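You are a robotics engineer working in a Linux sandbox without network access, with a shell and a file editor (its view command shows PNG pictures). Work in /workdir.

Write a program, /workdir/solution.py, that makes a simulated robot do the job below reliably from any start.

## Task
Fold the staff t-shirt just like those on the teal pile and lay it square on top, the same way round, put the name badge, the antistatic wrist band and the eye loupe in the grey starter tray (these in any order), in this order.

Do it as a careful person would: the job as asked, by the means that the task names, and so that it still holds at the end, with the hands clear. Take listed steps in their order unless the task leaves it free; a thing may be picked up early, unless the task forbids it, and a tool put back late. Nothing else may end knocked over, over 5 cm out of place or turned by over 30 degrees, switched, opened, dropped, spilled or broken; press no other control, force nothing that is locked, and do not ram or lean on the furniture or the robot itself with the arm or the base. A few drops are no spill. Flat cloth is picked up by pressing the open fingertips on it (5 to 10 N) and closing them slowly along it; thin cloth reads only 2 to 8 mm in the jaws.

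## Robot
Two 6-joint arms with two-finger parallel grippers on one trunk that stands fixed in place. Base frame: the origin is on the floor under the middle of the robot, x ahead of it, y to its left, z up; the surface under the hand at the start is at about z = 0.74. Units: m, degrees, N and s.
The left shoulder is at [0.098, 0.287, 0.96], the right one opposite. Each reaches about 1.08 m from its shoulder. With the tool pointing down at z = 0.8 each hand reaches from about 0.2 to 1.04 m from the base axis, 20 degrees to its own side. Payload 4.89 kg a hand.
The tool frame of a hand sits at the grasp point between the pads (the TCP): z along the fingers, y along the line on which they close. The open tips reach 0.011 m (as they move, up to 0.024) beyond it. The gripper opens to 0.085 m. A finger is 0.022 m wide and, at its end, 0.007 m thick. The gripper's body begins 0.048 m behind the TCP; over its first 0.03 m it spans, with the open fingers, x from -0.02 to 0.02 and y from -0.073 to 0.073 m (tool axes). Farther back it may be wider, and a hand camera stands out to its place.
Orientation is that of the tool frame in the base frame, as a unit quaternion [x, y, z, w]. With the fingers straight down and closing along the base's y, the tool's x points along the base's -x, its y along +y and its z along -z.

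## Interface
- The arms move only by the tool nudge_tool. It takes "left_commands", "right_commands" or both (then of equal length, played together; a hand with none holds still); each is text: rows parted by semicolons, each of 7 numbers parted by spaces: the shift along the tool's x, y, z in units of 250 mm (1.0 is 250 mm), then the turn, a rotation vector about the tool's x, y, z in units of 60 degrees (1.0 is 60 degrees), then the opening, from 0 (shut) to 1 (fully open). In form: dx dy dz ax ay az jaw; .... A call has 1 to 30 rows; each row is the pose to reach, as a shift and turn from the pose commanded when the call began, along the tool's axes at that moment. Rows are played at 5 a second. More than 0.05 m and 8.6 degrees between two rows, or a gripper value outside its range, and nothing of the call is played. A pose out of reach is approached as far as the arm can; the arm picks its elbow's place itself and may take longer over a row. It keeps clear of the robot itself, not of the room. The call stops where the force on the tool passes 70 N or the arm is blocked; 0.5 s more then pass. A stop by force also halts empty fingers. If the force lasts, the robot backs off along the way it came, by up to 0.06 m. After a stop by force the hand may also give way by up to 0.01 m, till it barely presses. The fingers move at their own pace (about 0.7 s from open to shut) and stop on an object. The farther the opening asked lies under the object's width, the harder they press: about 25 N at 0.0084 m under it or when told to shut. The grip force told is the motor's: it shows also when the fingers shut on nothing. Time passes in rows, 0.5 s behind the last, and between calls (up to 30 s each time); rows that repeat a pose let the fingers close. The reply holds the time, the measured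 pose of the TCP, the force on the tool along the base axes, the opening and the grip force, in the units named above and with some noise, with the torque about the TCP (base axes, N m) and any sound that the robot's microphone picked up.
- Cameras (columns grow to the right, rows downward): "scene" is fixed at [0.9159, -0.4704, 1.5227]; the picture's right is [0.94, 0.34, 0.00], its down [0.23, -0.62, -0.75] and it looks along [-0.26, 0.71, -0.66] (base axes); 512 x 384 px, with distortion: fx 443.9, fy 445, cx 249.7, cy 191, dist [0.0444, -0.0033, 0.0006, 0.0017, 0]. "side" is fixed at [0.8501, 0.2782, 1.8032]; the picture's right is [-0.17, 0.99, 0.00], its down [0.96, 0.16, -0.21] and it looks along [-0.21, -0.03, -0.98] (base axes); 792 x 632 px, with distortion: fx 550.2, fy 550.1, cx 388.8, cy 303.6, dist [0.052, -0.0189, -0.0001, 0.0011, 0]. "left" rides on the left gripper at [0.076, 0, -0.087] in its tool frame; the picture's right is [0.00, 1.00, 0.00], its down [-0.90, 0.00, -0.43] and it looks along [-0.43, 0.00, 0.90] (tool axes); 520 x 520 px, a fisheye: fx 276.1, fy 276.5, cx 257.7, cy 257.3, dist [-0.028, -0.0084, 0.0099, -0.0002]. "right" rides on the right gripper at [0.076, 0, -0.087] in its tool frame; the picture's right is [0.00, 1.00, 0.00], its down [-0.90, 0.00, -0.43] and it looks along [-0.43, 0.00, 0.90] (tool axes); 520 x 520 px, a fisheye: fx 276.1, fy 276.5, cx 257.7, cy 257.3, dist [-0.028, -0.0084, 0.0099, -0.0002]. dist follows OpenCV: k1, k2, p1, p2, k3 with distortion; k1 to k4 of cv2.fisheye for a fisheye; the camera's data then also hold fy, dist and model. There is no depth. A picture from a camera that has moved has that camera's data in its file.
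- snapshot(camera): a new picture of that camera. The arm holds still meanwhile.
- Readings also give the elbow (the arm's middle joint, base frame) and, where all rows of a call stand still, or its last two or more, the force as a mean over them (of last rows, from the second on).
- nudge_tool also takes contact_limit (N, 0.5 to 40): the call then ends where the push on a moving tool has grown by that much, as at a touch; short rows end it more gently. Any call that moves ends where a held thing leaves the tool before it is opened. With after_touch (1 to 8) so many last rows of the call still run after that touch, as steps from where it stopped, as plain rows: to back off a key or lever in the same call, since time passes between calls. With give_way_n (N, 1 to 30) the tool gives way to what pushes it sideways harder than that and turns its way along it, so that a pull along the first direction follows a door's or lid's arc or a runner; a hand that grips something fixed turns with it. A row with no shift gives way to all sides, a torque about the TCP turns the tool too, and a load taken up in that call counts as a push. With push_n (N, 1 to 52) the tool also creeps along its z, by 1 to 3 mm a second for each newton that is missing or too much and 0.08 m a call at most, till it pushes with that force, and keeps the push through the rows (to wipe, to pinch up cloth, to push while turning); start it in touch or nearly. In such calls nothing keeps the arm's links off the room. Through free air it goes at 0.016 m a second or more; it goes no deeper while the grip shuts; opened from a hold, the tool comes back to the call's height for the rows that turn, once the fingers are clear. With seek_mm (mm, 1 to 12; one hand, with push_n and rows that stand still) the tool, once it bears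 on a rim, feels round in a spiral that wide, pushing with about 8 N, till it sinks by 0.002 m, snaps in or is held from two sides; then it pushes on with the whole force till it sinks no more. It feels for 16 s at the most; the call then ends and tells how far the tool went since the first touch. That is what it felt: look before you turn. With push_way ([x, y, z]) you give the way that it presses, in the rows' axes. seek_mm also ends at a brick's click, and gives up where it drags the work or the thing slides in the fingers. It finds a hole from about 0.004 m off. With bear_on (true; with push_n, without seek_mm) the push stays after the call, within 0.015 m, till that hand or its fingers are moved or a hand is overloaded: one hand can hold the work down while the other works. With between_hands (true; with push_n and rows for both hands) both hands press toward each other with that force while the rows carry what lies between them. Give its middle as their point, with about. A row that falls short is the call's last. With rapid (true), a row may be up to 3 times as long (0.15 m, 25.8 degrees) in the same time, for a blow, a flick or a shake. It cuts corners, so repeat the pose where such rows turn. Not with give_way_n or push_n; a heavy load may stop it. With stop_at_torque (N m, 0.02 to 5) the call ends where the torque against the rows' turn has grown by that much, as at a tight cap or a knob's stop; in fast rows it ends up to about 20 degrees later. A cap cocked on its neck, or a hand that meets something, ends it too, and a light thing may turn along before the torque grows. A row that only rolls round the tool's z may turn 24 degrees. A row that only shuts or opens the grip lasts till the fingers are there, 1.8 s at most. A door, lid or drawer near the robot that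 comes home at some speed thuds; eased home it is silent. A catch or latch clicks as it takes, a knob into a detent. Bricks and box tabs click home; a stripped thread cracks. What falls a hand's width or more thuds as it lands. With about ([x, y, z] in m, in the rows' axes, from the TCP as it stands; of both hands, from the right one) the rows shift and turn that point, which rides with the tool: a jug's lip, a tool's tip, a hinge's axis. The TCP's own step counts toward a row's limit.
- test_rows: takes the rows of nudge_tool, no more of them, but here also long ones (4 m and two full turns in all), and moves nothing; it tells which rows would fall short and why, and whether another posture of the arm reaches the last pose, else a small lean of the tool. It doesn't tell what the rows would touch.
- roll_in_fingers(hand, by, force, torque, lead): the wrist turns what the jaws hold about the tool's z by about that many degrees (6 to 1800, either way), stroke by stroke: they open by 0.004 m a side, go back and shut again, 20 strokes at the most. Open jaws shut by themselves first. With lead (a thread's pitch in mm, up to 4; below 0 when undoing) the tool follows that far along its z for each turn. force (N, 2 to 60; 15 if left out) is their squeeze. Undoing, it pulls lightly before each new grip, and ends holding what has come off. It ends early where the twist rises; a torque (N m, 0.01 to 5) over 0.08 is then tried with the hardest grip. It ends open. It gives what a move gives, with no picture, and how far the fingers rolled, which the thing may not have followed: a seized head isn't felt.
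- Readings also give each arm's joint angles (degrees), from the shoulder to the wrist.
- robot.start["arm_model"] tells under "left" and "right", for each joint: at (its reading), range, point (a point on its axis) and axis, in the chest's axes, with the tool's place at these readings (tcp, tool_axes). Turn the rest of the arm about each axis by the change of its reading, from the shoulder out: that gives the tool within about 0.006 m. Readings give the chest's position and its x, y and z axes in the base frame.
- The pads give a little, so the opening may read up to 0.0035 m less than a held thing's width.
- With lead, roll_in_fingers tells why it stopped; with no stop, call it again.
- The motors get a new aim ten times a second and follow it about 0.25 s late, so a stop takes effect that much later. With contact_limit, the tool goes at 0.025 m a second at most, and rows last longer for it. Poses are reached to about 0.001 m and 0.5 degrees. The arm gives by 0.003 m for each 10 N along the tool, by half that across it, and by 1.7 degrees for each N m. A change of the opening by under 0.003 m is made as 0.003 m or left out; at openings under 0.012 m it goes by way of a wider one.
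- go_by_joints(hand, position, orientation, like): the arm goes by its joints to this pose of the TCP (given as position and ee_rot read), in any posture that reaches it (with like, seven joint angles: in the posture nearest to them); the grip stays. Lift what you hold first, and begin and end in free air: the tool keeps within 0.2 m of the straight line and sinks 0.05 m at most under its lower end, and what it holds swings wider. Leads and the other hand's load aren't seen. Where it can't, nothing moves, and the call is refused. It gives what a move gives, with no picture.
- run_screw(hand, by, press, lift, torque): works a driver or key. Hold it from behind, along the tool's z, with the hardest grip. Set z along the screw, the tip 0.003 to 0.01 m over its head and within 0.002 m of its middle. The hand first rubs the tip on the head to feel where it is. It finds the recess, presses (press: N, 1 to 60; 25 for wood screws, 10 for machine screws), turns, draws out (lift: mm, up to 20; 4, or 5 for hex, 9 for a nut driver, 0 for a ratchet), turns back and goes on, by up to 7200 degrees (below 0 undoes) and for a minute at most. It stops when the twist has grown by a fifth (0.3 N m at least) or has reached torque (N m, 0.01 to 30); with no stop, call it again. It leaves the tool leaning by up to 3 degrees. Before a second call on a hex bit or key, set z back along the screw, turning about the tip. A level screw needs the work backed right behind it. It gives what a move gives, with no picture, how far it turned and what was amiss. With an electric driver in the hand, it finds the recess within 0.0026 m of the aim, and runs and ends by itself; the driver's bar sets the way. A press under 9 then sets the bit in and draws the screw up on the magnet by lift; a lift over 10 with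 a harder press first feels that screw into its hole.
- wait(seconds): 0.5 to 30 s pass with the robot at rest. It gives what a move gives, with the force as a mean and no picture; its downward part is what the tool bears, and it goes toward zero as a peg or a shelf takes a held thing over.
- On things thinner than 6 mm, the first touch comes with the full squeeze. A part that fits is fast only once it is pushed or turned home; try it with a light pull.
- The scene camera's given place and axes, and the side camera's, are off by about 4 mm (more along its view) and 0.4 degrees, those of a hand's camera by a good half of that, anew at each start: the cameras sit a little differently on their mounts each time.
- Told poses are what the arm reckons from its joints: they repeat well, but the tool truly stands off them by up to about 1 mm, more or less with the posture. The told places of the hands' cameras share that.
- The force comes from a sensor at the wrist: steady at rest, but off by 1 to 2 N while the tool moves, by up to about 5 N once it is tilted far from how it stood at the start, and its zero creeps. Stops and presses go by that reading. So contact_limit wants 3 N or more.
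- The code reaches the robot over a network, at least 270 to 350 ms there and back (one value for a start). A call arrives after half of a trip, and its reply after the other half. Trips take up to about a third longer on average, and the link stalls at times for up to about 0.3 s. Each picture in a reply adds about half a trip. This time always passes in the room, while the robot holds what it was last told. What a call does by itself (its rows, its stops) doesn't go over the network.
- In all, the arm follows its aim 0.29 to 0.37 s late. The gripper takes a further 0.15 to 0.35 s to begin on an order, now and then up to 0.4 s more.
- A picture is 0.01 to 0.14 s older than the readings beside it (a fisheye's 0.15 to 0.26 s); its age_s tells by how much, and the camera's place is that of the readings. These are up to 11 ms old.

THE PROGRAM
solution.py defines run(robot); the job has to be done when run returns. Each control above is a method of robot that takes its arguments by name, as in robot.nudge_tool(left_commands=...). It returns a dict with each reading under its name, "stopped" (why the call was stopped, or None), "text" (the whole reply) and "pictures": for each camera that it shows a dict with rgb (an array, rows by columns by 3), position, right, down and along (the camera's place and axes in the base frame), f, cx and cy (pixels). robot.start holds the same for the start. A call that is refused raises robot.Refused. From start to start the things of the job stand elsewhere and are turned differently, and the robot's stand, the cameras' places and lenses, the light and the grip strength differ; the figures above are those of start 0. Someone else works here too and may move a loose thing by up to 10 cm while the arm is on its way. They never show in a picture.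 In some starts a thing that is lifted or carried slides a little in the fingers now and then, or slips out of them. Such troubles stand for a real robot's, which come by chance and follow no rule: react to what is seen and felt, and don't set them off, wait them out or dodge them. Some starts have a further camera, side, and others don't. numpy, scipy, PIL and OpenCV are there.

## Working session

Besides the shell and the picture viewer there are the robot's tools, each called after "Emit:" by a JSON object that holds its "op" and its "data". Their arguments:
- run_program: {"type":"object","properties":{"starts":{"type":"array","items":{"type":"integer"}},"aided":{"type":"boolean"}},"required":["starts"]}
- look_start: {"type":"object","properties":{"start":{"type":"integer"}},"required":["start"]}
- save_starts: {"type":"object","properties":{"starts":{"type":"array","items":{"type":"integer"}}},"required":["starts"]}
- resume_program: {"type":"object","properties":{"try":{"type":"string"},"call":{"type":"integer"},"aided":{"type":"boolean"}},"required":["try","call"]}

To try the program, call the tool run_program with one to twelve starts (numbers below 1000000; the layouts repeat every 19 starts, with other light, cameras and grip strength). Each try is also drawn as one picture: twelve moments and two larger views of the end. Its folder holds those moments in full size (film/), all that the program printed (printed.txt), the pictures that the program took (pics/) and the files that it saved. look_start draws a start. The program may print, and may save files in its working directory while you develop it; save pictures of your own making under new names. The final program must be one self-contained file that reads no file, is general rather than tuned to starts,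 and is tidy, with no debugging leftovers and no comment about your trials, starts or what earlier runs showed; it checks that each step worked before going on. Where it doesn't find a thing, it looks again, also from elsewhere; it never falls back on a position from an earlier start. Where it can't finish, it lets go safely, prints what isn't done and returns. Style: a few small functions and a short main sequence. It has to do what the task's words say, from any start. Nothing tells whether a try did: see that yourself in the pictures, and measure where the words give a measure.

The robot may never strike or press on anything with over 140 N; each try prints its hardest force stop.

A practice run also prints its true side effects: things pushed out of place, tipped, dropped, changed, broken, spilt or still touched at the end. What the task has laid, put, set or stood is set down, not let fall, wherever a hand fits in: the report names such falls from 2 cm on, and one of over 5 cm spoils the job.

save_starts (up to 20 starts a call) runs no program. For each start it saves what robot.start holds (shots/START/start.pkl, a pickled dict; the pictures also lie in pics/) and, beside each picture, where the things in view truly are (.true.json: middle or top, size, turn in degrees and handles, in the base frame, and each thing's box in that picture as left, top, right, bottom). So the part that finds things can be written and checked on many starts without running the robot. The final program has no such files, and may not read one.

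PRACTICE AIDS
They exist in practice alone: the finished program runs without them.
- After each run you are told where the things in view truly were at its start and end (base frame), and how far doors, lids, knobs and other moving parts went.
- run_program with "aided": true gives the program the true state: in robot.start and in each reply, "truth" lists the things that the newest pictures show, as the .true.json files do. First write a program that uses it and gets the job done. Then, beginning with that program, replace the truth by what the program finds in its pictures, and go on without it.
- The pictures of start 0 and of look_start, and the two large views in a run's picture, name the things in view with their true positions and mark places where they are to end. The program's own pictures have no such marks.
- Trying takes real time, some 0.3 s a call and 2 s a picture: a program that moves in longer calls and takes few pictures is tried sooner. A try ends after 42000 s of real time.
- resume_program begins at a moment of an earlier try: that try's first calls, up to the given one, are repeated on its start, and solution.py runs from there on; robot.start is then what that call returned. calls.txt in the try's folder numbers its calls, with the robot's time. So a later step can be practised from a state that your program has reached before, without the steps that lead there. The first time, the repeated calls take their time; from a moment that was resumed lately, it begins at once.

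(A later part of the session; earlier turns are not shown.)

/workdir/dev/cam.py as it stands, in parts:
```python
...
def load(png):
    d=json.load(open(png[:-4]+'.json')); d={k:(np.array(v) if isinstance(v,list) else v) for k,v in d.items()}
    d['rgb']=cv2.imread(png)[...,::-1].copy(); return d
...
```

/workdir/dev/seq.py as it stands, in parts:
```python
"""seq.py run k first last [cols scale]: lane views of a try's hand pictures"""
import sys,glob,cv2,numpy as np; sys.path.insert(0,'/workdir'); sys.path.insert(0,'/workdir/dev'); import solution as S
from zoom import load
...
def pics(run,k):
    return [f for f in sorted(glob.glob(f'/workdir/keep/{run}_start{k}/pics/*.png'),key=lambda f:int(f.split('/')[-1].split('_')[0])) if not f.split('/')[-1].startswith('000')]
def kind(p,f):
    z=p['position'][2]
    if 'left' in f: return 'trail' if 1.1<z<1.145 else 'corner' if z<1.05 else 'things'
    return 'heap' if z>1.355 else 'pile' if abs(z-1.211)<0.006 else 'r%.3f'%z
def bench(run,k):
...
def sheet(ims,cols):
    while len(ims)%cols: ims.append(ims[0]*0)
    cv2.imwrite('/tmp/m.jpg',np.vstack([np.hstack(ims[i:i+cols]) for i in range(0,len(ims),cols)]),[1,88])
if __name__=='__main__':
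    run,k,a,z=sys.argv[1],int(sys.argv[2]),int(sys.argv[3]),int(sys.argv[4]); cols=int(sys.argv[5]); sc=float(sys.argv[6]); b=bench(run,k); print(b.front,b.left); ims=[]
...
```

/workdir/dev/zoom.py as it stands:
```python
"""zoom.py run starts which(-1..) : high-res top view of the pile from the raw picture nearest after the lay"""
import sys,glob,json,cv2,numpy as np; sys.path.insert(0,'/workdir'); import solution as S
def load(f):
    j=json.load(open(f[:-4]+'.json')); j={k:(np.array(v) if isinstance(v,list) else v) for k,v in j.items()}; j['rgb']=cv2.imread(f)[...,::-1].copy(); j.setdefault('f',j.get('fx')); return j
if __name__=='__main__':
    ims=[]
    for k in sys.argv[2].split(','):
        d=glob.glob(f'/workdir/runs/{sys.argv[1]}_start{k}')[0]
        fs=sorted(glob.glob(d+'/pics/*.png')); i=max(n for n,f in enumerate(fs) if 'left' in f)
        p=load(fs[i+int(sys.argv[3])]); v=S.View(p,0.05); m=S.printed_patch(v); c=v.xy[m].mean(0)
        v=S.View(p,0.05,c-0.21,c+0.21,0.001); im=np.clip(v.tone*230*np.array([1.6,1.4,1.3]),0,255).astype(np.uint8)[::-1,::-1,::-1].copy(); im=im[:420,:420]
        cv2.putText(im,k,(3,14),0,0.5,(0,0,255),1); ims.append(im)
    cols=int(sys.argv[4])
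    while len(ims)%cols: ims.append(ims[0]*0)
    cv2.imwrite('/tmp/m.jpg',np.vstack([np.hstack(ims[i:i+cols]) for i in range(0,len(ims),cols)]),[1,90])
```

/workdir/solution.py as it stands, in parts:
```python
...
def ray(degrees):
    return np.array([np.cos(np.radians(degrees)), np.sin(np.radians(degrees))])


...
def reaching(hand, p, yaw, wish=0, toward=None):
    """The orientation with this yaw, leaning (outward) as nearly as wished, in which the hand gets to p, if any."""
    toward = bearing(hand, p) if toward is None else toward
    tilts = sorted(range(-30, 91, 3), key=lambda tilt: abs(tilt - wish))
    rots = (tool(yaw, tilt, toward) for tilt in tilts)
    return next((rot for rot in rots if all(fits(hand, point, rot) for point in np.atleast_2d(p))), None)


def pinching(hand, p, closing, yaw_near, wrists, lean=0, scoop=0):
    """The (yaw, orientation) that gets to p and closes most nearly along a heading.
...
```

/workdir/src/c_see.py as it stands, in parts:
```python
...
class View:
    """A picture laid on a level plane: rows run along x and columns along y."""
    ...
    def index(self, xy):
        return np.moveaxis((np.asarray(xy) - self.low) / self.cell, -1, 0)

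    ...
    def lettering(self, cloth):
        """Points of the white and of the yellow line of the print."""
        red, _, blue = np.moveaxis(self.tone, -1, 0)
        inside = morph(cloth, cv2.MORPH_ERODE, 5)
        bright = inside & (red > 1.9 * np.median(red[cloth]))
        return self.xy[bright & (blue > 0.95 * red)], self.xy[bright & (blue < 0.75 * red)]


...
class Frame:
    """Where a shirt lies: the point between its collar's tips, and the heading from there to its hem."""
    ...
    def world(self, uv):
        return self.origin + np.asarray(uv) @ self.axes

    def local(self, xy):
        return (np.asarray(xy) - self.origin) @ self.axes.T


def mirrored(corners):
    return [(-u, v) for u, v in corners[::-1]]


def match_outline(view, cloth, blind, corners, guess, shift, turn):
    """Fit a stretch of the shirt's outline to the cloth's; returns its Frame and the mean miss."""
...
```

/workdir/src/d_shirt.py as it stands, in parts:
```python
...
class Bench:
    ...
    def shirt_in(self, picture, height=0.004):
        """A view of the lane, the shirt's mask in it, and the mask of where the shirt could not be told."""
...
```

View /tmp/m.jpg

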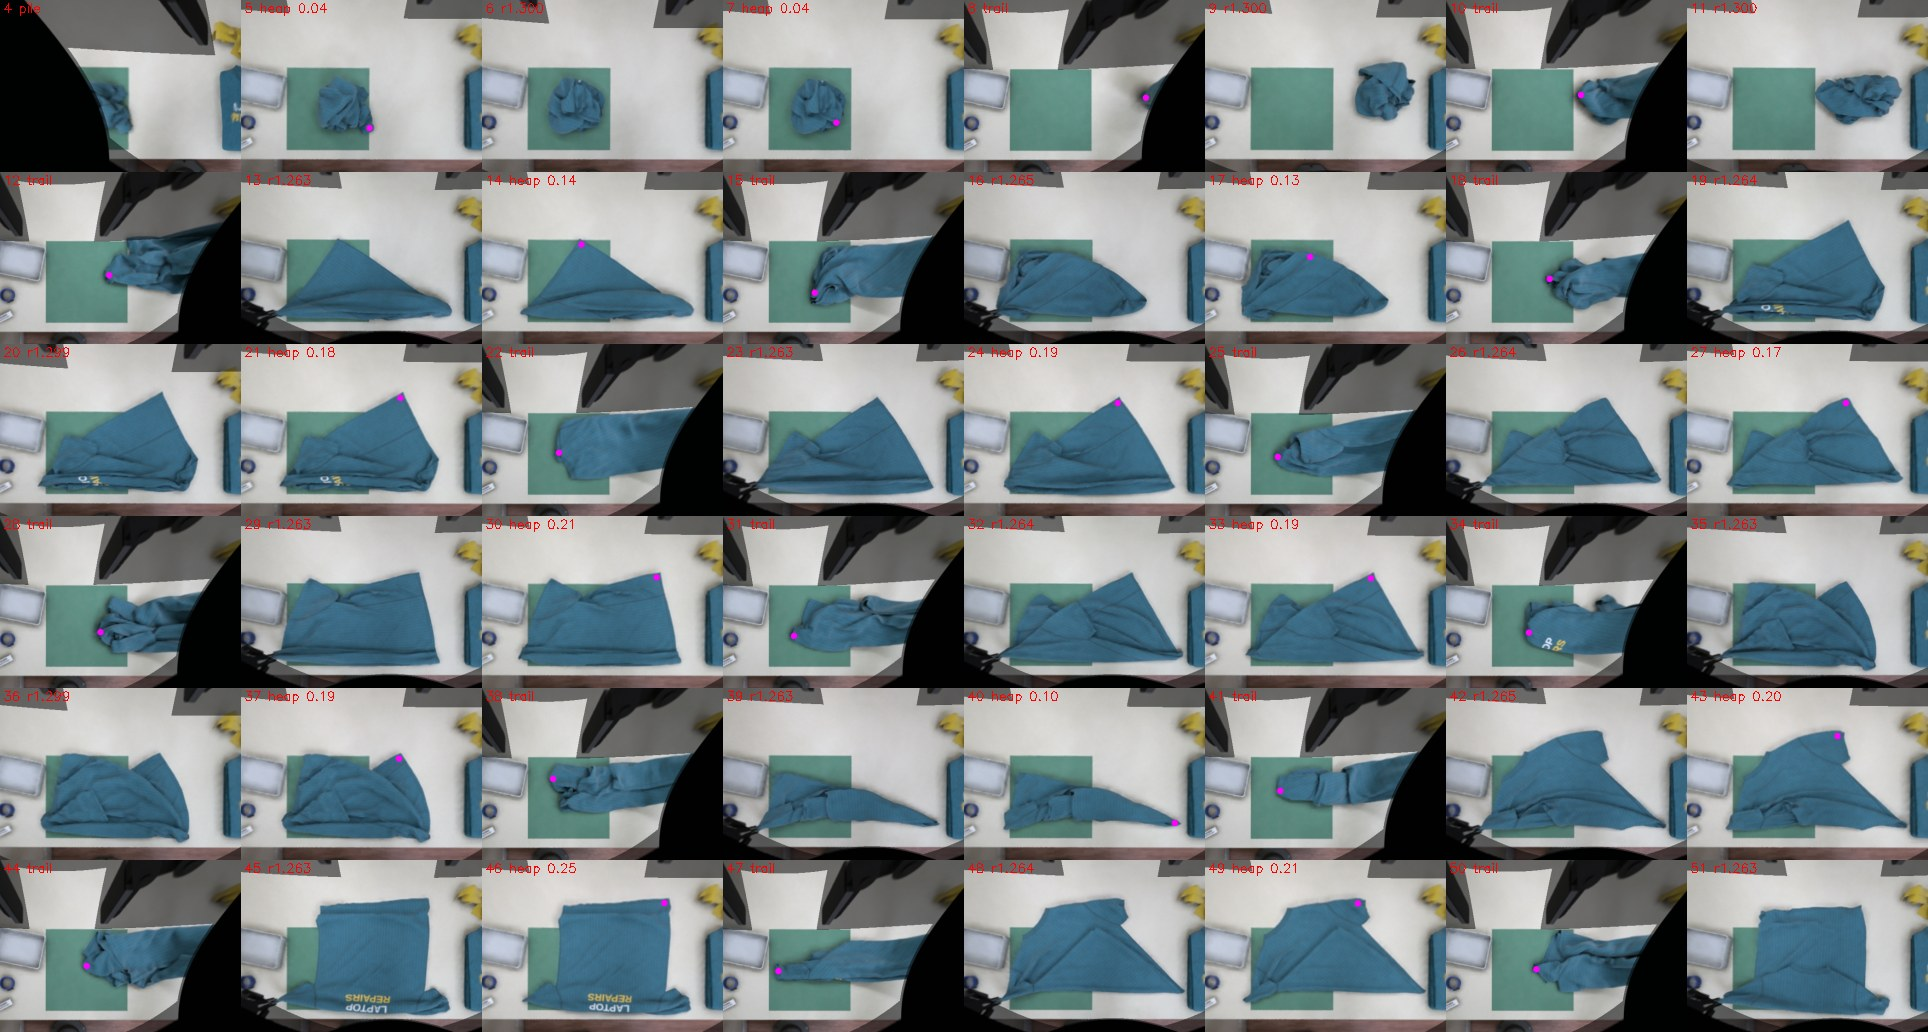

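```bash
cd /workdir; cat > dev/dg.py <<'EOF'
"""dg.py run cols scale k[:first-last]...: the diagonal lays"""
import sys; sys.path.insert(0,'/workdir/dev')
from seq import *
def lays(run,k):
    out=[]; F=pics(run,k)
    for i,f in enumerate(F):
        if i and 'left' in F[i-1] and 'right' in f:
            p=load(f)
            if abs(p['position'][2]-1.264)<0.004 and kind(load(F[i-1]),F[i-1])=='trail': out.append((i,p))
    return out
def zoomed(p,b,label,cell,points=(),lines=()):
    x,y=np.clip(b.front+.48,.77,.99),min(.2,b.left+.02)
    v=S.View(p,0.004,(x-.47,y-.82),(x+.13,y+.06),cell); im=np.clip(v.tone*340,0,255).astype(np.uint8)[...,::-1].copy()
    px=lambda xy:np.rint(np.moveaxis(v.index(xy),0,-1)[...,::-1]).astype(np.int32)
    for line,col in zip(lines,((0,0,255),(0,200,255),(0,255,0))*3): cv2.polylines(im,[px(np.array(line))],False,col,1)
    for q,col in zip(points,((255,0,255),(0,0,255),(0,255,255),(0,0,0))*9): cv2.circle(im,tuple(int(a) for a in px(np.array(q[:2]))),4,col,-1)
    im=im[::-1,::-1][:int(.598/cell),:int(.878/cell)].copy(); cv2.putText(im,label,(3,14),0,.45,(0,0,255),1); return im
if __name__=='__main__':
    run=sys.argv[1]; ims=[]
    for a in sys.argv[4:]:
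        k,*r=a.split(':'); k=int(k); lo,hi=map(int,r[0].split('-')) if r else (0,999); b=bench(run,k)
        ims+=[zoomed(p,b,f'{k}:{i}',float(sys.argv[3])) for i,p in lays(run,k) if lo<=i<=hi]
    print(len(ims)); sheet(ims,int(sys.argv[2]))
EOF
python3 dev/dg.py 051 4 0.0019 654:0-60
```

```text
15
```

View /tmp/m.jpg

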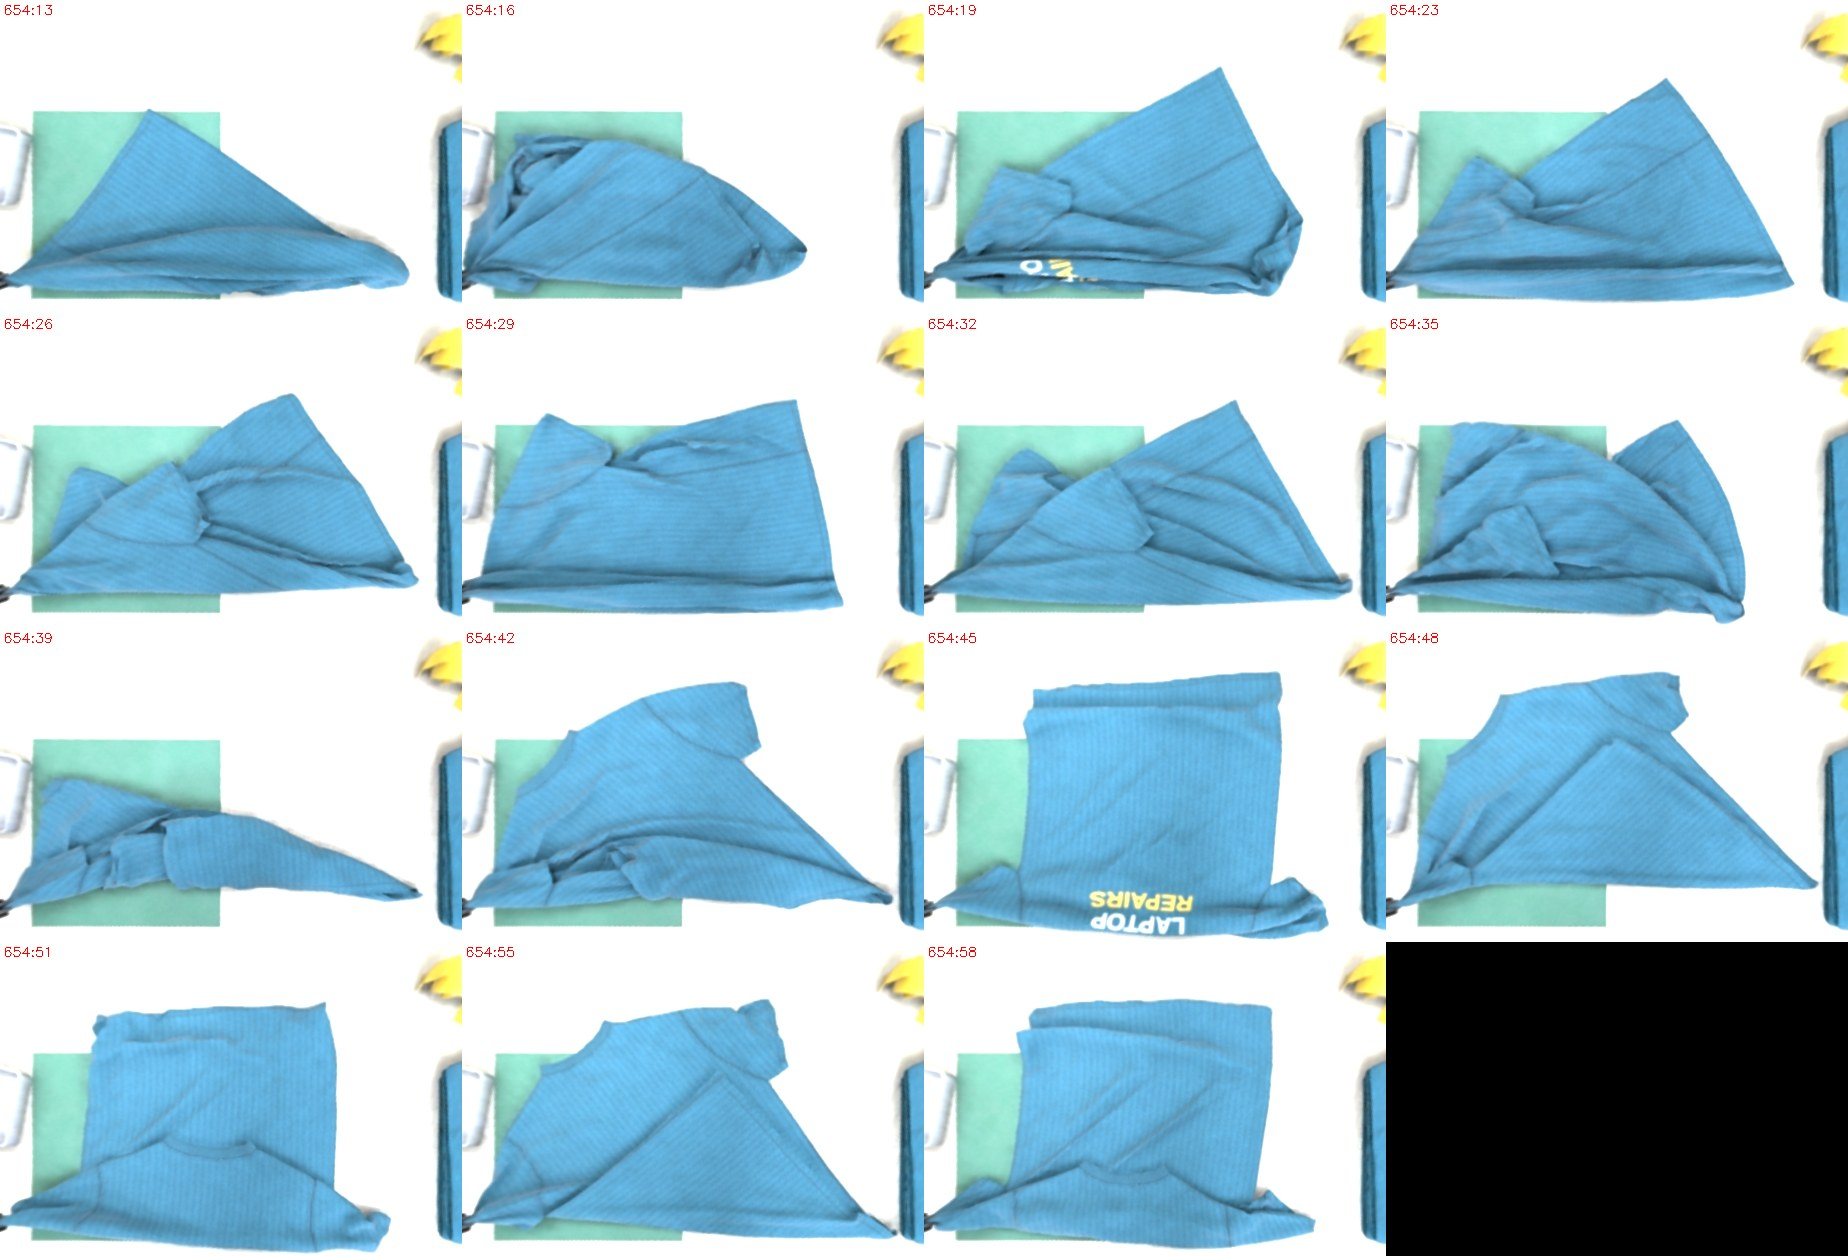

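```bash
cd /workdir; cat > dev/dg2.py <<'EOF'
import sys; sys.path.insert(0,'/workdir/dev')
from dg import *
run=sys.argv[1]; ims=[]
for k in map(int,sys.argv[2:]):
    b=bench(run,k); x,y=np.clip(b.front+.48,.77,.99),min(.2,b.left+.02)
    for i,p in lays(run,k):
        view,cloth,blind=b.shirt_in(p); top=[*S.mirrored([S.NECK,S.COLLAR,S.SHOULDER]),(0,.02),S.NECK,*S.SLEEVE]
        t,tm=S.match_outline(view,cloth,blind,top,S.Frame((x-.09,y-.61),136),.12,24)
        m,mm=S.match_outline(view,cloth,blind,S.mirrored(top),S.Frame((x-.09,y-.13),-136),.12,24)
        end=view.xy[cloth][view.xy[cloth][:,1].argmin()]
        print(k,i,'t %.4f m %.4f print %4d area %.2f'%(tm,mm,len(view.lettering(cloth)[0]),cloth.sum()*4e-6),*(('down',round(t.down),'hold',t.local(end).round(2),'left',t.local((x-.39,y)).round(2),'org',(t.origin-(x,y)).round(2)) if tm<.009 else ('down',round(m.down),(m.origin-(x,y)).round(2)) if mm<.009 else ()))
        if k!=654 or i>58: ims.append(zoomed(p,b,f'{k}:{i}',0.003,lines=[t.world(top) if tm<mm else m.world(S.mirrored(top))]))
sheet(ims,6)
EOF
python3 dev/dg2.py 051 646 648 650 651 654 655 658 659 661 662 663 664
```

```text
646 7 t 0.0042 m 0.0114 print  865 area 0.22 down 136 hold [-0.35  0.15] left [0.22 0.64] org [-0.08 -0.6 ]
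646 22 t 0.0125 m 0.0071 print  987 area 0.22 down -135 [-0.07 -0.11]
646 25 t 0.0040 m 0.0109 print  819 area 0.19 down 136 hold [-0.29  0.12] left [0.23 0.59] org [-0.13 -0.57]
646 31 t 0.0052 m 0.0116 print  895 area 0.22 down 140 hold [-0.32  0.16] left [0.28 0.63] org [-0.09 -0.62]
648 7 t 0.0051 m 0.0118 print  885 area 0.21 down 136 hold [-0.32  0.15] left [0.23 0.65] org [-0.08 -0.62]
650 7 t 0.0049 m 0.0116 print  893 area 0.21 down 135 hold [-0.3   0.17] left [0.22 0.65] org [-0.09 -0.62]
651 7 t 0.0051 m 0.0116 print  817 area 0.21 down 133 hold [-0.3   0.16] left [0.2  0.65] org [-0.1  -0.62]
654 13 t 0.0131 m 0.0130 print    0 area 0.14
654 16 t 0.0161 m 0.0090 print    0 area 0.13
654 19 t 0.0123 m 0.0095 print  205 area 0.18
654 23 t 0.0126 m 0.0093 print    0 area 0.19
654 26 t 0.0122 m 0.0109 print    0 area 0.17
654 29 t 0.0117 m 0.0099 print    0 area 0.22
654 32 t 0.0130 m 0.0097 print    0 area 0.19
654 35 t 0.0125 m 0.0102 print    0 area 0.19
654 39 t 0.0160 m 0.0137 print    0 area 0.10
654 42 t 0.0126 m 0.0037 print    0 area 0.20 down -131 [-0.11 -0.1 ]
654 45 t 0.0100 m 0.0093 print  644 area 0.25
654 48 t 0.0116 m 0.0059 print    0 area 0.21 down -136 [-0.06 -0.1 ]
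654 51 t 0.0102 m 0.0093 print    0 area 0.23
654 55 t 0.0119 m 0.0052 print    0 area 0.22 down -142 [-0.07 -0.15]
654 58 t 0.0098 m 0.0089 print    0 area 0.23 down -149 [-0.02 -0.2 ]
654 66 t 0.0147 m 0.0036 print    0 area 0.16 down -127 [-0.23 -0.06]
654 69 t 0.0051 m 0.0120 print    0 area 0.22 down 128 hold [-0.27  0.13] left [0.16 0.64] org [-0.12 -0.61]
654 72 t 0.0056 m 0.0122 print  737 area 0.20 down 134 hold [-0.27  0.13] left [0.3  0.64] org [-0.16 -0.67]
655 7 t 0.0051 m 0.0117 print  817 area 0.22 down 135 hold [-0.32  0.16] left [0.23 0.65] org [-0.09 -0.63]
658 9 t 0.0139 m 0.0134 print  284 area 0.15
658 12 t 0.0058 m 0.0117 print    0 area 0.21 down 142 hold [-0.29  0.21] left [0.28 0.63] org [-0.07 -0.61]
658 18 t 0.0098 m 0.0090 print    0 area 0.24 down -148 [ 0.   -0.21]
658 21 t 0.0116 m 0.0059 print  896 area 0.21 down -137 [-0.1  -0.15]
658 24 t 0.0045 m 0.0120 print  847 area 0.19 down 130 hold [-0.27  0.12] left [0.21 0.65] org [-0.14 -0.63]
659 7 t 0.0050 m 0.0121 print  747 area 0.21 down 135 hold [-0.26  0.12] left [0.23 0.63] org [-0.1  -0.61]
661 7 t 0.0054 m 0.0116 print  890 area 0.22 down 136 hold [-0.32  0.16] left [0.23 0.64] org [-0.1  -0.61]
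662 11 t 0.0111 m 0.0032 print  818 area 0.22 down -138 [-0.06 -0.14]
662 14 t 0.0030 m 0.0116 print  718 area 0.21 down 137 hold [-0.3   0.14] left [0.23 0.61] org [-0.1  -0.59]
662 31 t 0.0108 m 0.0134 print    0 area 0.21
662 34 t 0.0043 m 0.0117 print  841 area 0.22 down 136 hold [-0.29  0.17] left [0.25 0.64] org [-0.1  -0.63]
663 7 t 0.0056 m 0.0124 print  738 area 0.22 down 133 hold [-0.32  0.12] left [0.21 0.65] org [-0.1  -0.62]
663 26 t 0.0055 m 0.0122 print  760 area 0.22 down 134 hold [-0.35  0.16] left [0.2  0.67] org [-0.07 -0.62]
664 7 t 0.0044 m 0.0120 print  839 area 0.21 down 133 hold [-0.28  0.15] left [0.21 0.66] org [-0.1  -0.62]
```

View /tmp/m.jpg

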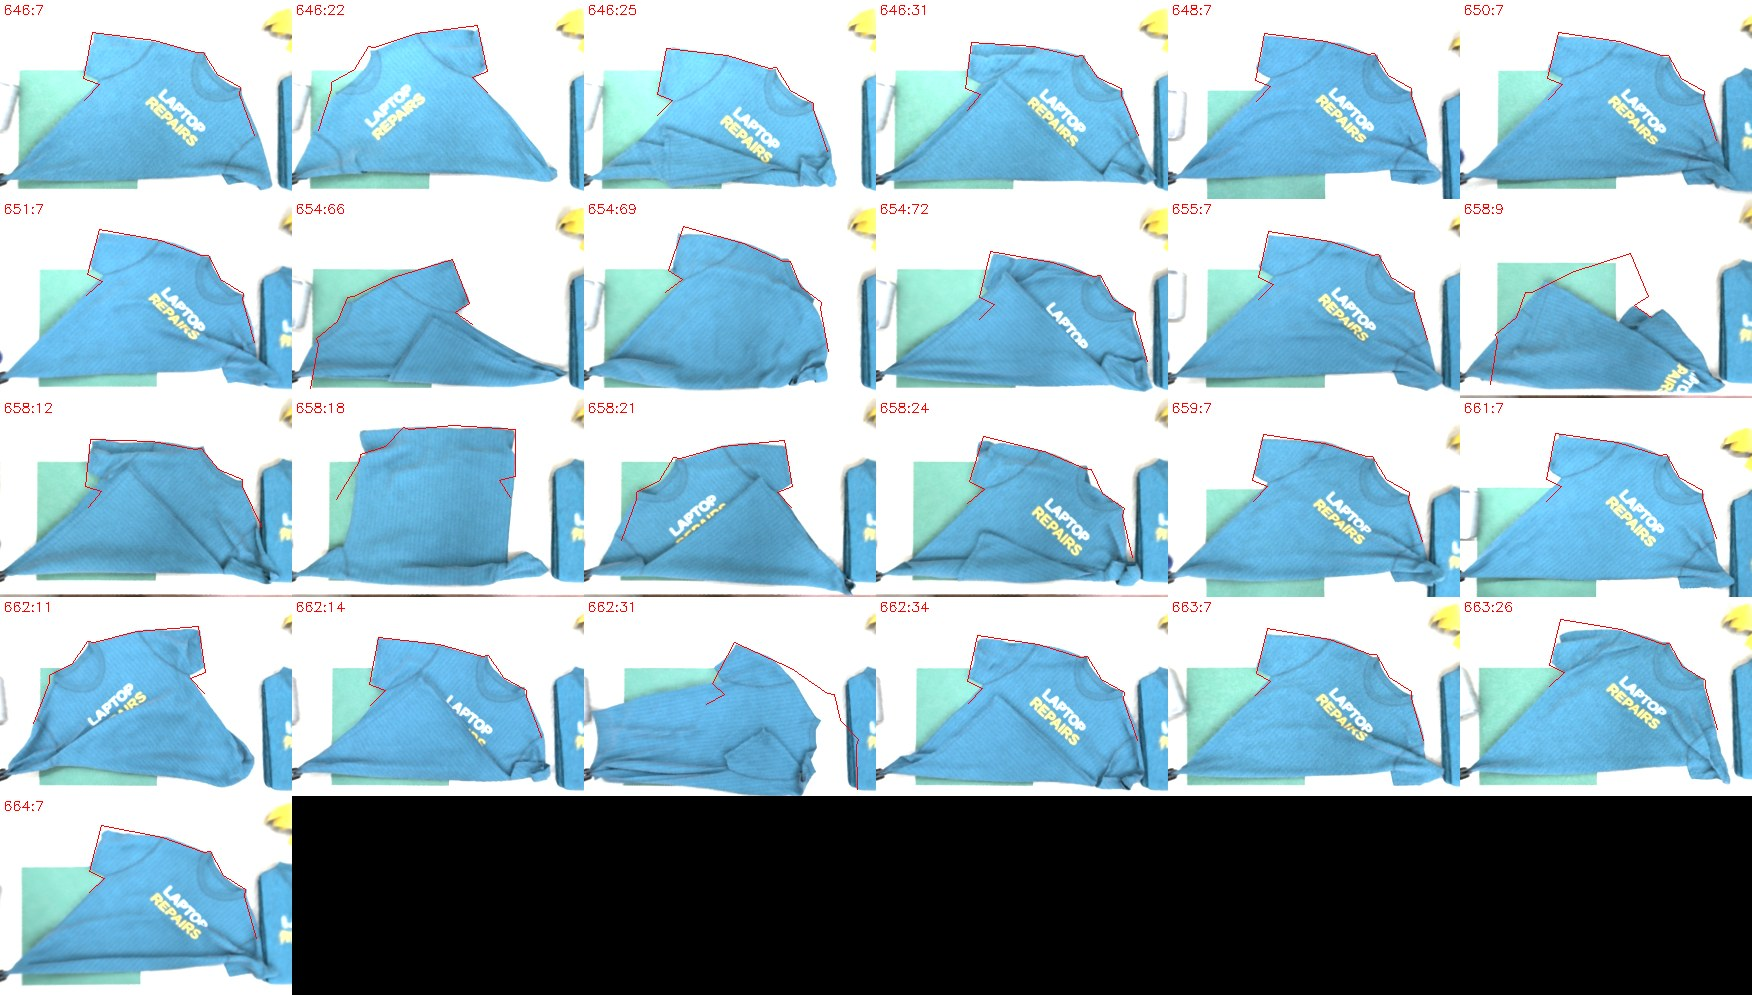

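```bash
cd /workdir; grep -h slid runs/049_*/printed.txt | head -60 | tr '\n' ';' | cut -c1-2600; echo; cat dev/ends.py; cat dev/q.py dev/pa.py; python3 - <<'EOF'
import solution as S, numpy as np
for x in (.475,.6,.7,.74):
    for z in (1.53,1.58,1.6):
        for y in (.03,.06,.08):
            r=S.reaching('right',np.array([x,y,z]),30,72); print(x,y,z,None if r is None else round(np.degrees(np.arccos(-r.apply([0,0,1])[2]))),end=' | ')
    print()
for d in np.arange(.84,1.1,.02):
    p=np.array([*(np.array([.06,-.42])+d*S.ray(20)),.745]); o=[]
    for c in (20,65,110,155):
        try: y,r=S.pinching('right',p,c,0,[]); o.append((round(y),round(np.degrees(np.arccos(-r.apply([0,0,1])[2])))))
        except S.Trouble: o.append(None)
    print(round(d,2),o)
EOF
```

```text
slid [-0.003, 0.007] 179.7;slid [0.006, -0.012] 178.3;slid [-0.007, -0.009] 179.3;slid [0.017, 0.001] 179.7;slid [0.012, -0.001] 179.0;slid [0.001, 0.004] 180.0;slid [-0.002, 0.002] 181.3;slid [-0.009, 0.002] 180.7;slid [-0.007, 0.005] 182.0;slid [-0.017, 0.005] 178.3;slid [-0.001, 0.001] 179.7;slid [-0.007, 0.002] 182.0;slid [-0.016, -0.0] 180.7;slid [0.0, 0.005] 180.0;slid [-0.001, -0.001] 182.0;slid [-0.016, -0.002] 181.7;slid [0.007, 0.003] 179.7;slid [0.007, 0.005] 179.7;slid [0.002, 0.003] 180.3;slid [-0.003, 0.0] 181.7;slid [-0.013, -0.0] 181.7;slid [0.009, -0.005] 180.3;slid [0.008, 0.0] 180.3;slid [0.001, 0.003] 181.0;slid [-0.001, 0.006] 181.3;slid [0.0, 0.007] 180.0;slid [-0.004, 0.003] 182.0;slid [-0.004, 0.008] 182.0;slid [-0.02, 0.013] 180.7;slid [0.008, -0.005] 180.3;slid [0.004, 0.007] 179.7;slid [0.003, 0.002] 180.7;slid [0.003, 0.003] 181.7;slid [0.001, 0.0] 181.0;slid [0.006, 0.006] 182.5;slid [-0.005, -0.014] 182.5;slid [-0.007, -0.016] 182.8;slid [0.003, 0.001] -177.8;slid [-0.006,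 0.0] -176.5;slid [-0.009, -0.003] -180.1;

END={'051':{646:(.664,-.629,-90),648:(.448,-.593,-88),650:(.53,-.629,-88),651:(.707,-.63,-88),655:(.658,-.631,-88),659:(.445,-.613,-90),661:(.443,-.601,-89),662:(.669,-.621,-87),663:(.672,-.557,-87),664:(.598,-.532,-86)}}
"""q.py run: the laid shirt in the true frame of the pile's top shirt"""
import sys; sys.path.insert(0,'/workdir/dev')
from seq import *
from ends import END
ims=[]
for k,(x,y,t) in END[sys.argv[1]].items():
    p=load([f for f in pics(sys.argv[1],k) if 'right' in f][-1]); fr=S.Frame((x,y),t+270)
    v=S.View(p,0.044,(x-.24,y-.24),(x+.24,y+.24),0.001); m=S.largest(S.ndimage.binary_fill_holes(S.morph(v.teal(),cv2.MORPH_CLOSE,3))); L=fr.local(v.xy[m])
    g=fr.world(np.stack(np.meshgrid(np.arange(.18,-.18,-.001),np.arange(-.225,.215,.001)),-1))
    im=np.dstack([v.sample(v.tone[...,c],g) for c in (2,1,0)]); im=np.clip(im*110/np.median(v.tone[m],0)[::-1]*(1.25,1.1,.6),0,255).astype(np.uint8)[:440,:360].copy()
    side=lambda s,a,b:s*np.percentile(s*L[(L[:,1]>a)&(L[:,1]<b),0],99.7)
    print(k,'far %.3f near %.3f'%(L[:,1].min(),L[:,1].max()),'left',*['%.3f'%side(1,a,a+.06) for a in (-.16,-.1,-.03,.1)],'right',*['%.3f'%side(-1,a,a+.06) for a in (-.16,-.1,-.03,.1)])
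    for a in range(0,440,8):
        for u in (-143,143): im[a,180+u]=(0,0,255)
    for a in range(0,360,8):
        for w in (-186,186): im[225+w,a]=(0,0,255)
    cv2.putText(im,str(k),(3,14),0,.5,(0,0,255),1); ims.append(im)
sheet(ims,5 if len(ims)<11 else 4)
import sys; sys.path.insert(0,'/workdir/dev')
from seq import *
from ends import END
run=sys.argv[1]; ims=[]
def cut(p,fr,h,v0,v1):
    x,y=fr.origin; v=S.View(p,h,(x-.26,y-.24),(x+.36,y+.24),0.001); m=v.teal()
    g=fr.world(np.stack(np.meshgrid(np.arange(.18,-.18,-.0015),np.arange(v0,v1,.0015)),-1))
    im=np.dstack([v.sample(v.tone[...,c],g) for c in (2,1,0)]); im=np.clip(im*110/np.median(v.tone[m],0)[::-1]*(1.25,1.1,.6),0,255).astype(np.uint8)[:360,:240].copy()
    im[::6,120-94]=im[::6,120+94]=(0,0,255); return im
for d in sorted(glob.glob(f'/workdir/keep/{run}_start*')):
    k=int(d[-3:]); b=bench(run,k); F=pics(run,k); P=[load(f) for f in F]; K=[kind(p,f) for p,f in zip(P,F)]; pile=b.pile
    for i in [i for i,t in enumerate(K) if t[0]=='r' and abs(float(t[1:])-1.22)<.004 and K[i-1]=='pile' or t=='pile' and K[i-1]=='pile' and P[i]['along'][0]>.5]:
        pile.follow(P[i-1],P[i-1]['position'][:2]+[.056,0]); fr=pile.frame
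        v=S.View(P[i],pile.height+.01); L=fr.local(v.xy[v.cloth()]); v2=S.View(P[i],.015); L2=fr.local(v2.xy[v2.cloth()])
        mid=lambda L,a,z:(lambda u:'%.3f/%.3f'%((u.max()+u.min())/2,np.ptp(u)))(L[(L[:,1]>a)&(L[:,1]<z),0])
        lev=S.fold_on_pile(P[i],pile,-.03)
        v3=S.View(P[i+1],pile.height+.01); c3=v3.cloth(); L3=fr.local(v3.xy[c3]); pile.follow(P[i+1],fr.origin)
        print(k,i,'slab',mid(L,.03,.15),'overlap',mid(L,-.15,-.08),'beyond',mid(L2,-.26,-.2),'lev',np.round(list(lev.values()),3),'-> far',mid(L3,-.14,-.08),'near',mid(L3,.08,.15),'ends %.3f %.3f'%(L3[:,1].min(),L3[:,1].max()),
              '| off',(pile.frame.local(v3.lettering(c3)[0]).mean(0)-pile.lettering+(0,.015)).round(3),'over',(np.ptp(pile.frame.local(v3.xy[c3]),axis=0)-pile.size).round(3),'turn %.1f'%(pile.frame.down-fr.down))
        im=np.hstack([cut(P[i],fr,.048,-.32,.22),cut(P[i+1],fr,.048,-.32,.22)]); cv2.putText(im,f'{k}:{i}',(3,14),0,.5,(0,0,255),1); ims.append(im)
sheet(ims,4)
0.475 0.03 1.53 72 | 0.475 0.06 1.53 72 | 0.475 0.08 1.53 72 | 0.475 0.03 1.58 72 | 0.475 0.06 1.58 72 | 0.475 0.08 1.58 72 | 0.475 0.03 1.6 72 | 0.475 0.06 1.6 72 | 0.475 0.08 1.6 72 | 
0.6 0.03 1.53 72 | 0.6 0.06 1.53 72 | 0.6 0.08 1.53 72 | 0.6 0.03 1.58 72 | 0.6 0.06 1.58 72 | 0.6 0.08 1.58 72 | 0.6 0.03 1.6 72 | 0.6 0.06 1.6 72 | 0.6 0.08 1.6 72 | 
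0.7 0.03 1.53 72 | 0.7 0.06 1.53 72 | 0.7 0.08 1.53 72 | 0.7 0.03 1.58 72 | 0.7 0.06 1.58 72 | 0.7 0.08 1.58 72 | 0.7 0.03 1.6 72 | 0.7 0.06 1.6 72 | 0.7 0.08 1.6 75 | 
0.74 0.03 1.53 72 | 0.74 0.06 1.53 72 | 0.74 0.08 1.53 72 | 0.74 0.03 1.58 72 | 0.74 0.06 1.58 75 | 0.74 0.08 1.58 78 | 0.74 0.03 1.6 75 | 0.74 0.06 1.6 81 | 0.74 0.08 1.6 81 | <stdin>:10: RuntimeWarning: invalid value encountered in arccos
Traceback (most recent call last):
  File "<stdin>", line 10, in <module>
ValueError: cannot convert float NaN to integer
```

```bash
cd /workdir; python3 - <<'EOF'
import solution as S, numpy as np
for d in np.arange(.84,1.1,.02):
    p=np.array([*(np.array([.06,-.42])+d*S.ray(20)),.745]); o=[]
    for c in (20,65,110,155):
        try: y,r=S.pinching('right',p,c,0,[]); o.append((round(y),round(np.degrees(np.arccos(min(1,-r.apply([0,0,1])[2]))))))
        except S.Trouble: o.append(None)
    print(round(d,2),o)
EOF
python3 dev/pa.py 051; python3 dev/q.py 051
```

```text
0.84 [(-70, 0), (-25, 0), (20, 0), (65, 0)]
0.86 [(-70, 0), (-25, 0), (20, 0), (65, 0)]
0.88 [(-70, 0), (-25, 0), (20, 0), (65, 0)]
0.9 [(-70, 0), (-25, 0), (20, 0), (65, 0)]
0.92 [(-80, 15), (-25, 3), (20, 3), (65, 3)]
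0.94 [(-100, 15), (-25, 12), (20, 9), (65, 12)]
0.96 [(-100, 24), (-25, 18), (20, 12), (65, 18)]
0.98 [(-110, 27), (-25, 24), (20, 18), (65, 24)]
1.0 [(-120, 30), (-15, 30), (20, 21), (65, 33)]
1.02 [(-120, 39), (-5, 33), (20, 27), (45, 30)]
1.04 [(-130, 42), (175, 42), (20, 36), (-125, 45)]
1.06 [(-140, 48), (25, 42), (20, 42), (-145, 45)]
1.08 [None, None, None, None]
1.1 [None, None, None, None]
646 39 slab -0.001/0.263 overlap -0.006/0.287 beyond -0.006/0.289 lev [-0.056 -0.064] -> far 0.004/0.279 near -0.002/0.280 ends -0.173 0.190 | off [-0.015 -0.029] over [0.003 0.009] turn 0.0
648 14 slab -0.002/0.263 overlap -0.001/0.304 beyond -0.007/0.307 lev [-0.092 -0.076] -> far 0.008/0.293 near 0.002/0.299 ends -0.183 0.183 | off [ 0.002 -0.006] over [0.021 0.012] turn -0.3
650 14 slab -0.003/0.263 overlap -0.005/0.295 beyond -0.007/0.300 lev [-0.072 -0.06 ] -> far 0.014/0.299 near 0.001/0.292 ends -0.186 0.196 | off [ 0.015 -0.033] over [0.026 0.028] turn 0.0
651 14 slab 0.015/0.262 overlap 0.001/0.298 beyond -0.004/0.282 lev [-0.082 -0.082] -> far 0.008/0.285 near 0.002/0.291 ends -0.179 0.182 | off [-0.002 -0.014] over [0.014 0.006] turn 1.7
655 15 slab -0.001/0.261 overlap 0.005/0.295 beyond -0.006/0.305 lev [-0.068 -0.044] -> far 0.010/0.287 near 0.006/0.293 ends -0.197 0.180 | off [ 0.003 -0.019] over [0.011 0.025] turn 0.0
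659 14 slab -0.003/0.261 overlap 0.003/0.286 beyond -0.002/0.292 lev [-0.096 -0.078] -> far 0.001/0.298 near 0.002/0.289 ends -0.184 0.186 | off [ 0.015 -0.013] over [0.02  0.017] turn -1.0
661 14 slab -0.002/0.263 overlap -0.009/0.291 beyond -0.005/0.296 lev [-0.086 -0.086] -> far -0.003/0.284 near -0.009/0.288 ends -0.185 0.183 | off [ 0.003 -0.014] over [0.01  0.012] turn -0.3
662 41 slab -0.003/0.262 overlap -0.006/0.287 beyond -0.003/0.289 lev [-0.068 -0.07 ] -> far 0.004/0.295 near -0.002/0.280 ends -0.171 0.193 | off [ 0.02  -0.035] over [0.016 0.011] turn -0.3
663 15 slab -0.000/0.261 overlap -0.012/0.296 beyond -0.013/0.301 lev [-0.072 -0.068] -> far -0.002/0.296 near -0.013/0.286 ends -0.197 0.177 | off [ 0.012 -0.023] over [0.024 0.019] turn 0.0
663 34 slab 0.007/0.266 overlap 0.004/0.297 beyond 0.000/0.291 lev [-0.07  -0.064] -> far 0.008/0.290 near 0.000/0.277 ends -0.195 0.178 | off [ 0.007 -0.004] over [0.008 0.018] turn 0.7
664 14 slab -0.001/0.262 overlap 0.007/0.305 beyond -0.001/0.313 lev [-0.094 -0.07 ] -> far 0.013/0.295 near 0.013/0.302 ends -0.182 0.181 | off [ 0.023 -0.008] over [0.024 0.009] turn -1.3
646 far -0.188 near 0.183 left 0.138 0.142 0.138 0.131 right -0.134 -0.139 -0.143 -0.149
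648 far -0.186 near 0.189 left 0.149 0.153 0.151 0.149 right -0.141 -0.141 -0.143 -0.149
650 far -0.203 near 0.180 left 0.163 0.162 0.158 0.142 right -0.133 -0.134 -0.136 -0.143
651 far -0.179 near 0.194 left 0.133 0.134 0.131 0.127 right -0.148 -0.153 -0.158 -0.162
655 far -0.197 near 0.189 left 0.145 0.148 0.150 0.150 right -0.137 -0.140 -0.140 -0.143
659 far -0.186 near 0.192 left 0.152 0.154 0.155 0.149 right -0.132 -0.146 -0.146 -0.137
661 far -0.188 near 0.190 left 0.137 0.141 0.141 0.135 right -0.145 -0.148 -0.151 -0.154
662 far -0.187 near 0.176 left 0.147 0.145 0.137 0.129 right -0.141 -0.147 -0.145 -0.149
663 far -0.184 near 0.194 left 0.133 0.136 0.134 0.127 right -0.158 -0.157 -0.155 -0.149
664 far -0.185 near 0.182 left 0.154 0.156 0.162 0.159 right -0.134 -0.134 -0.136 -0.137
```

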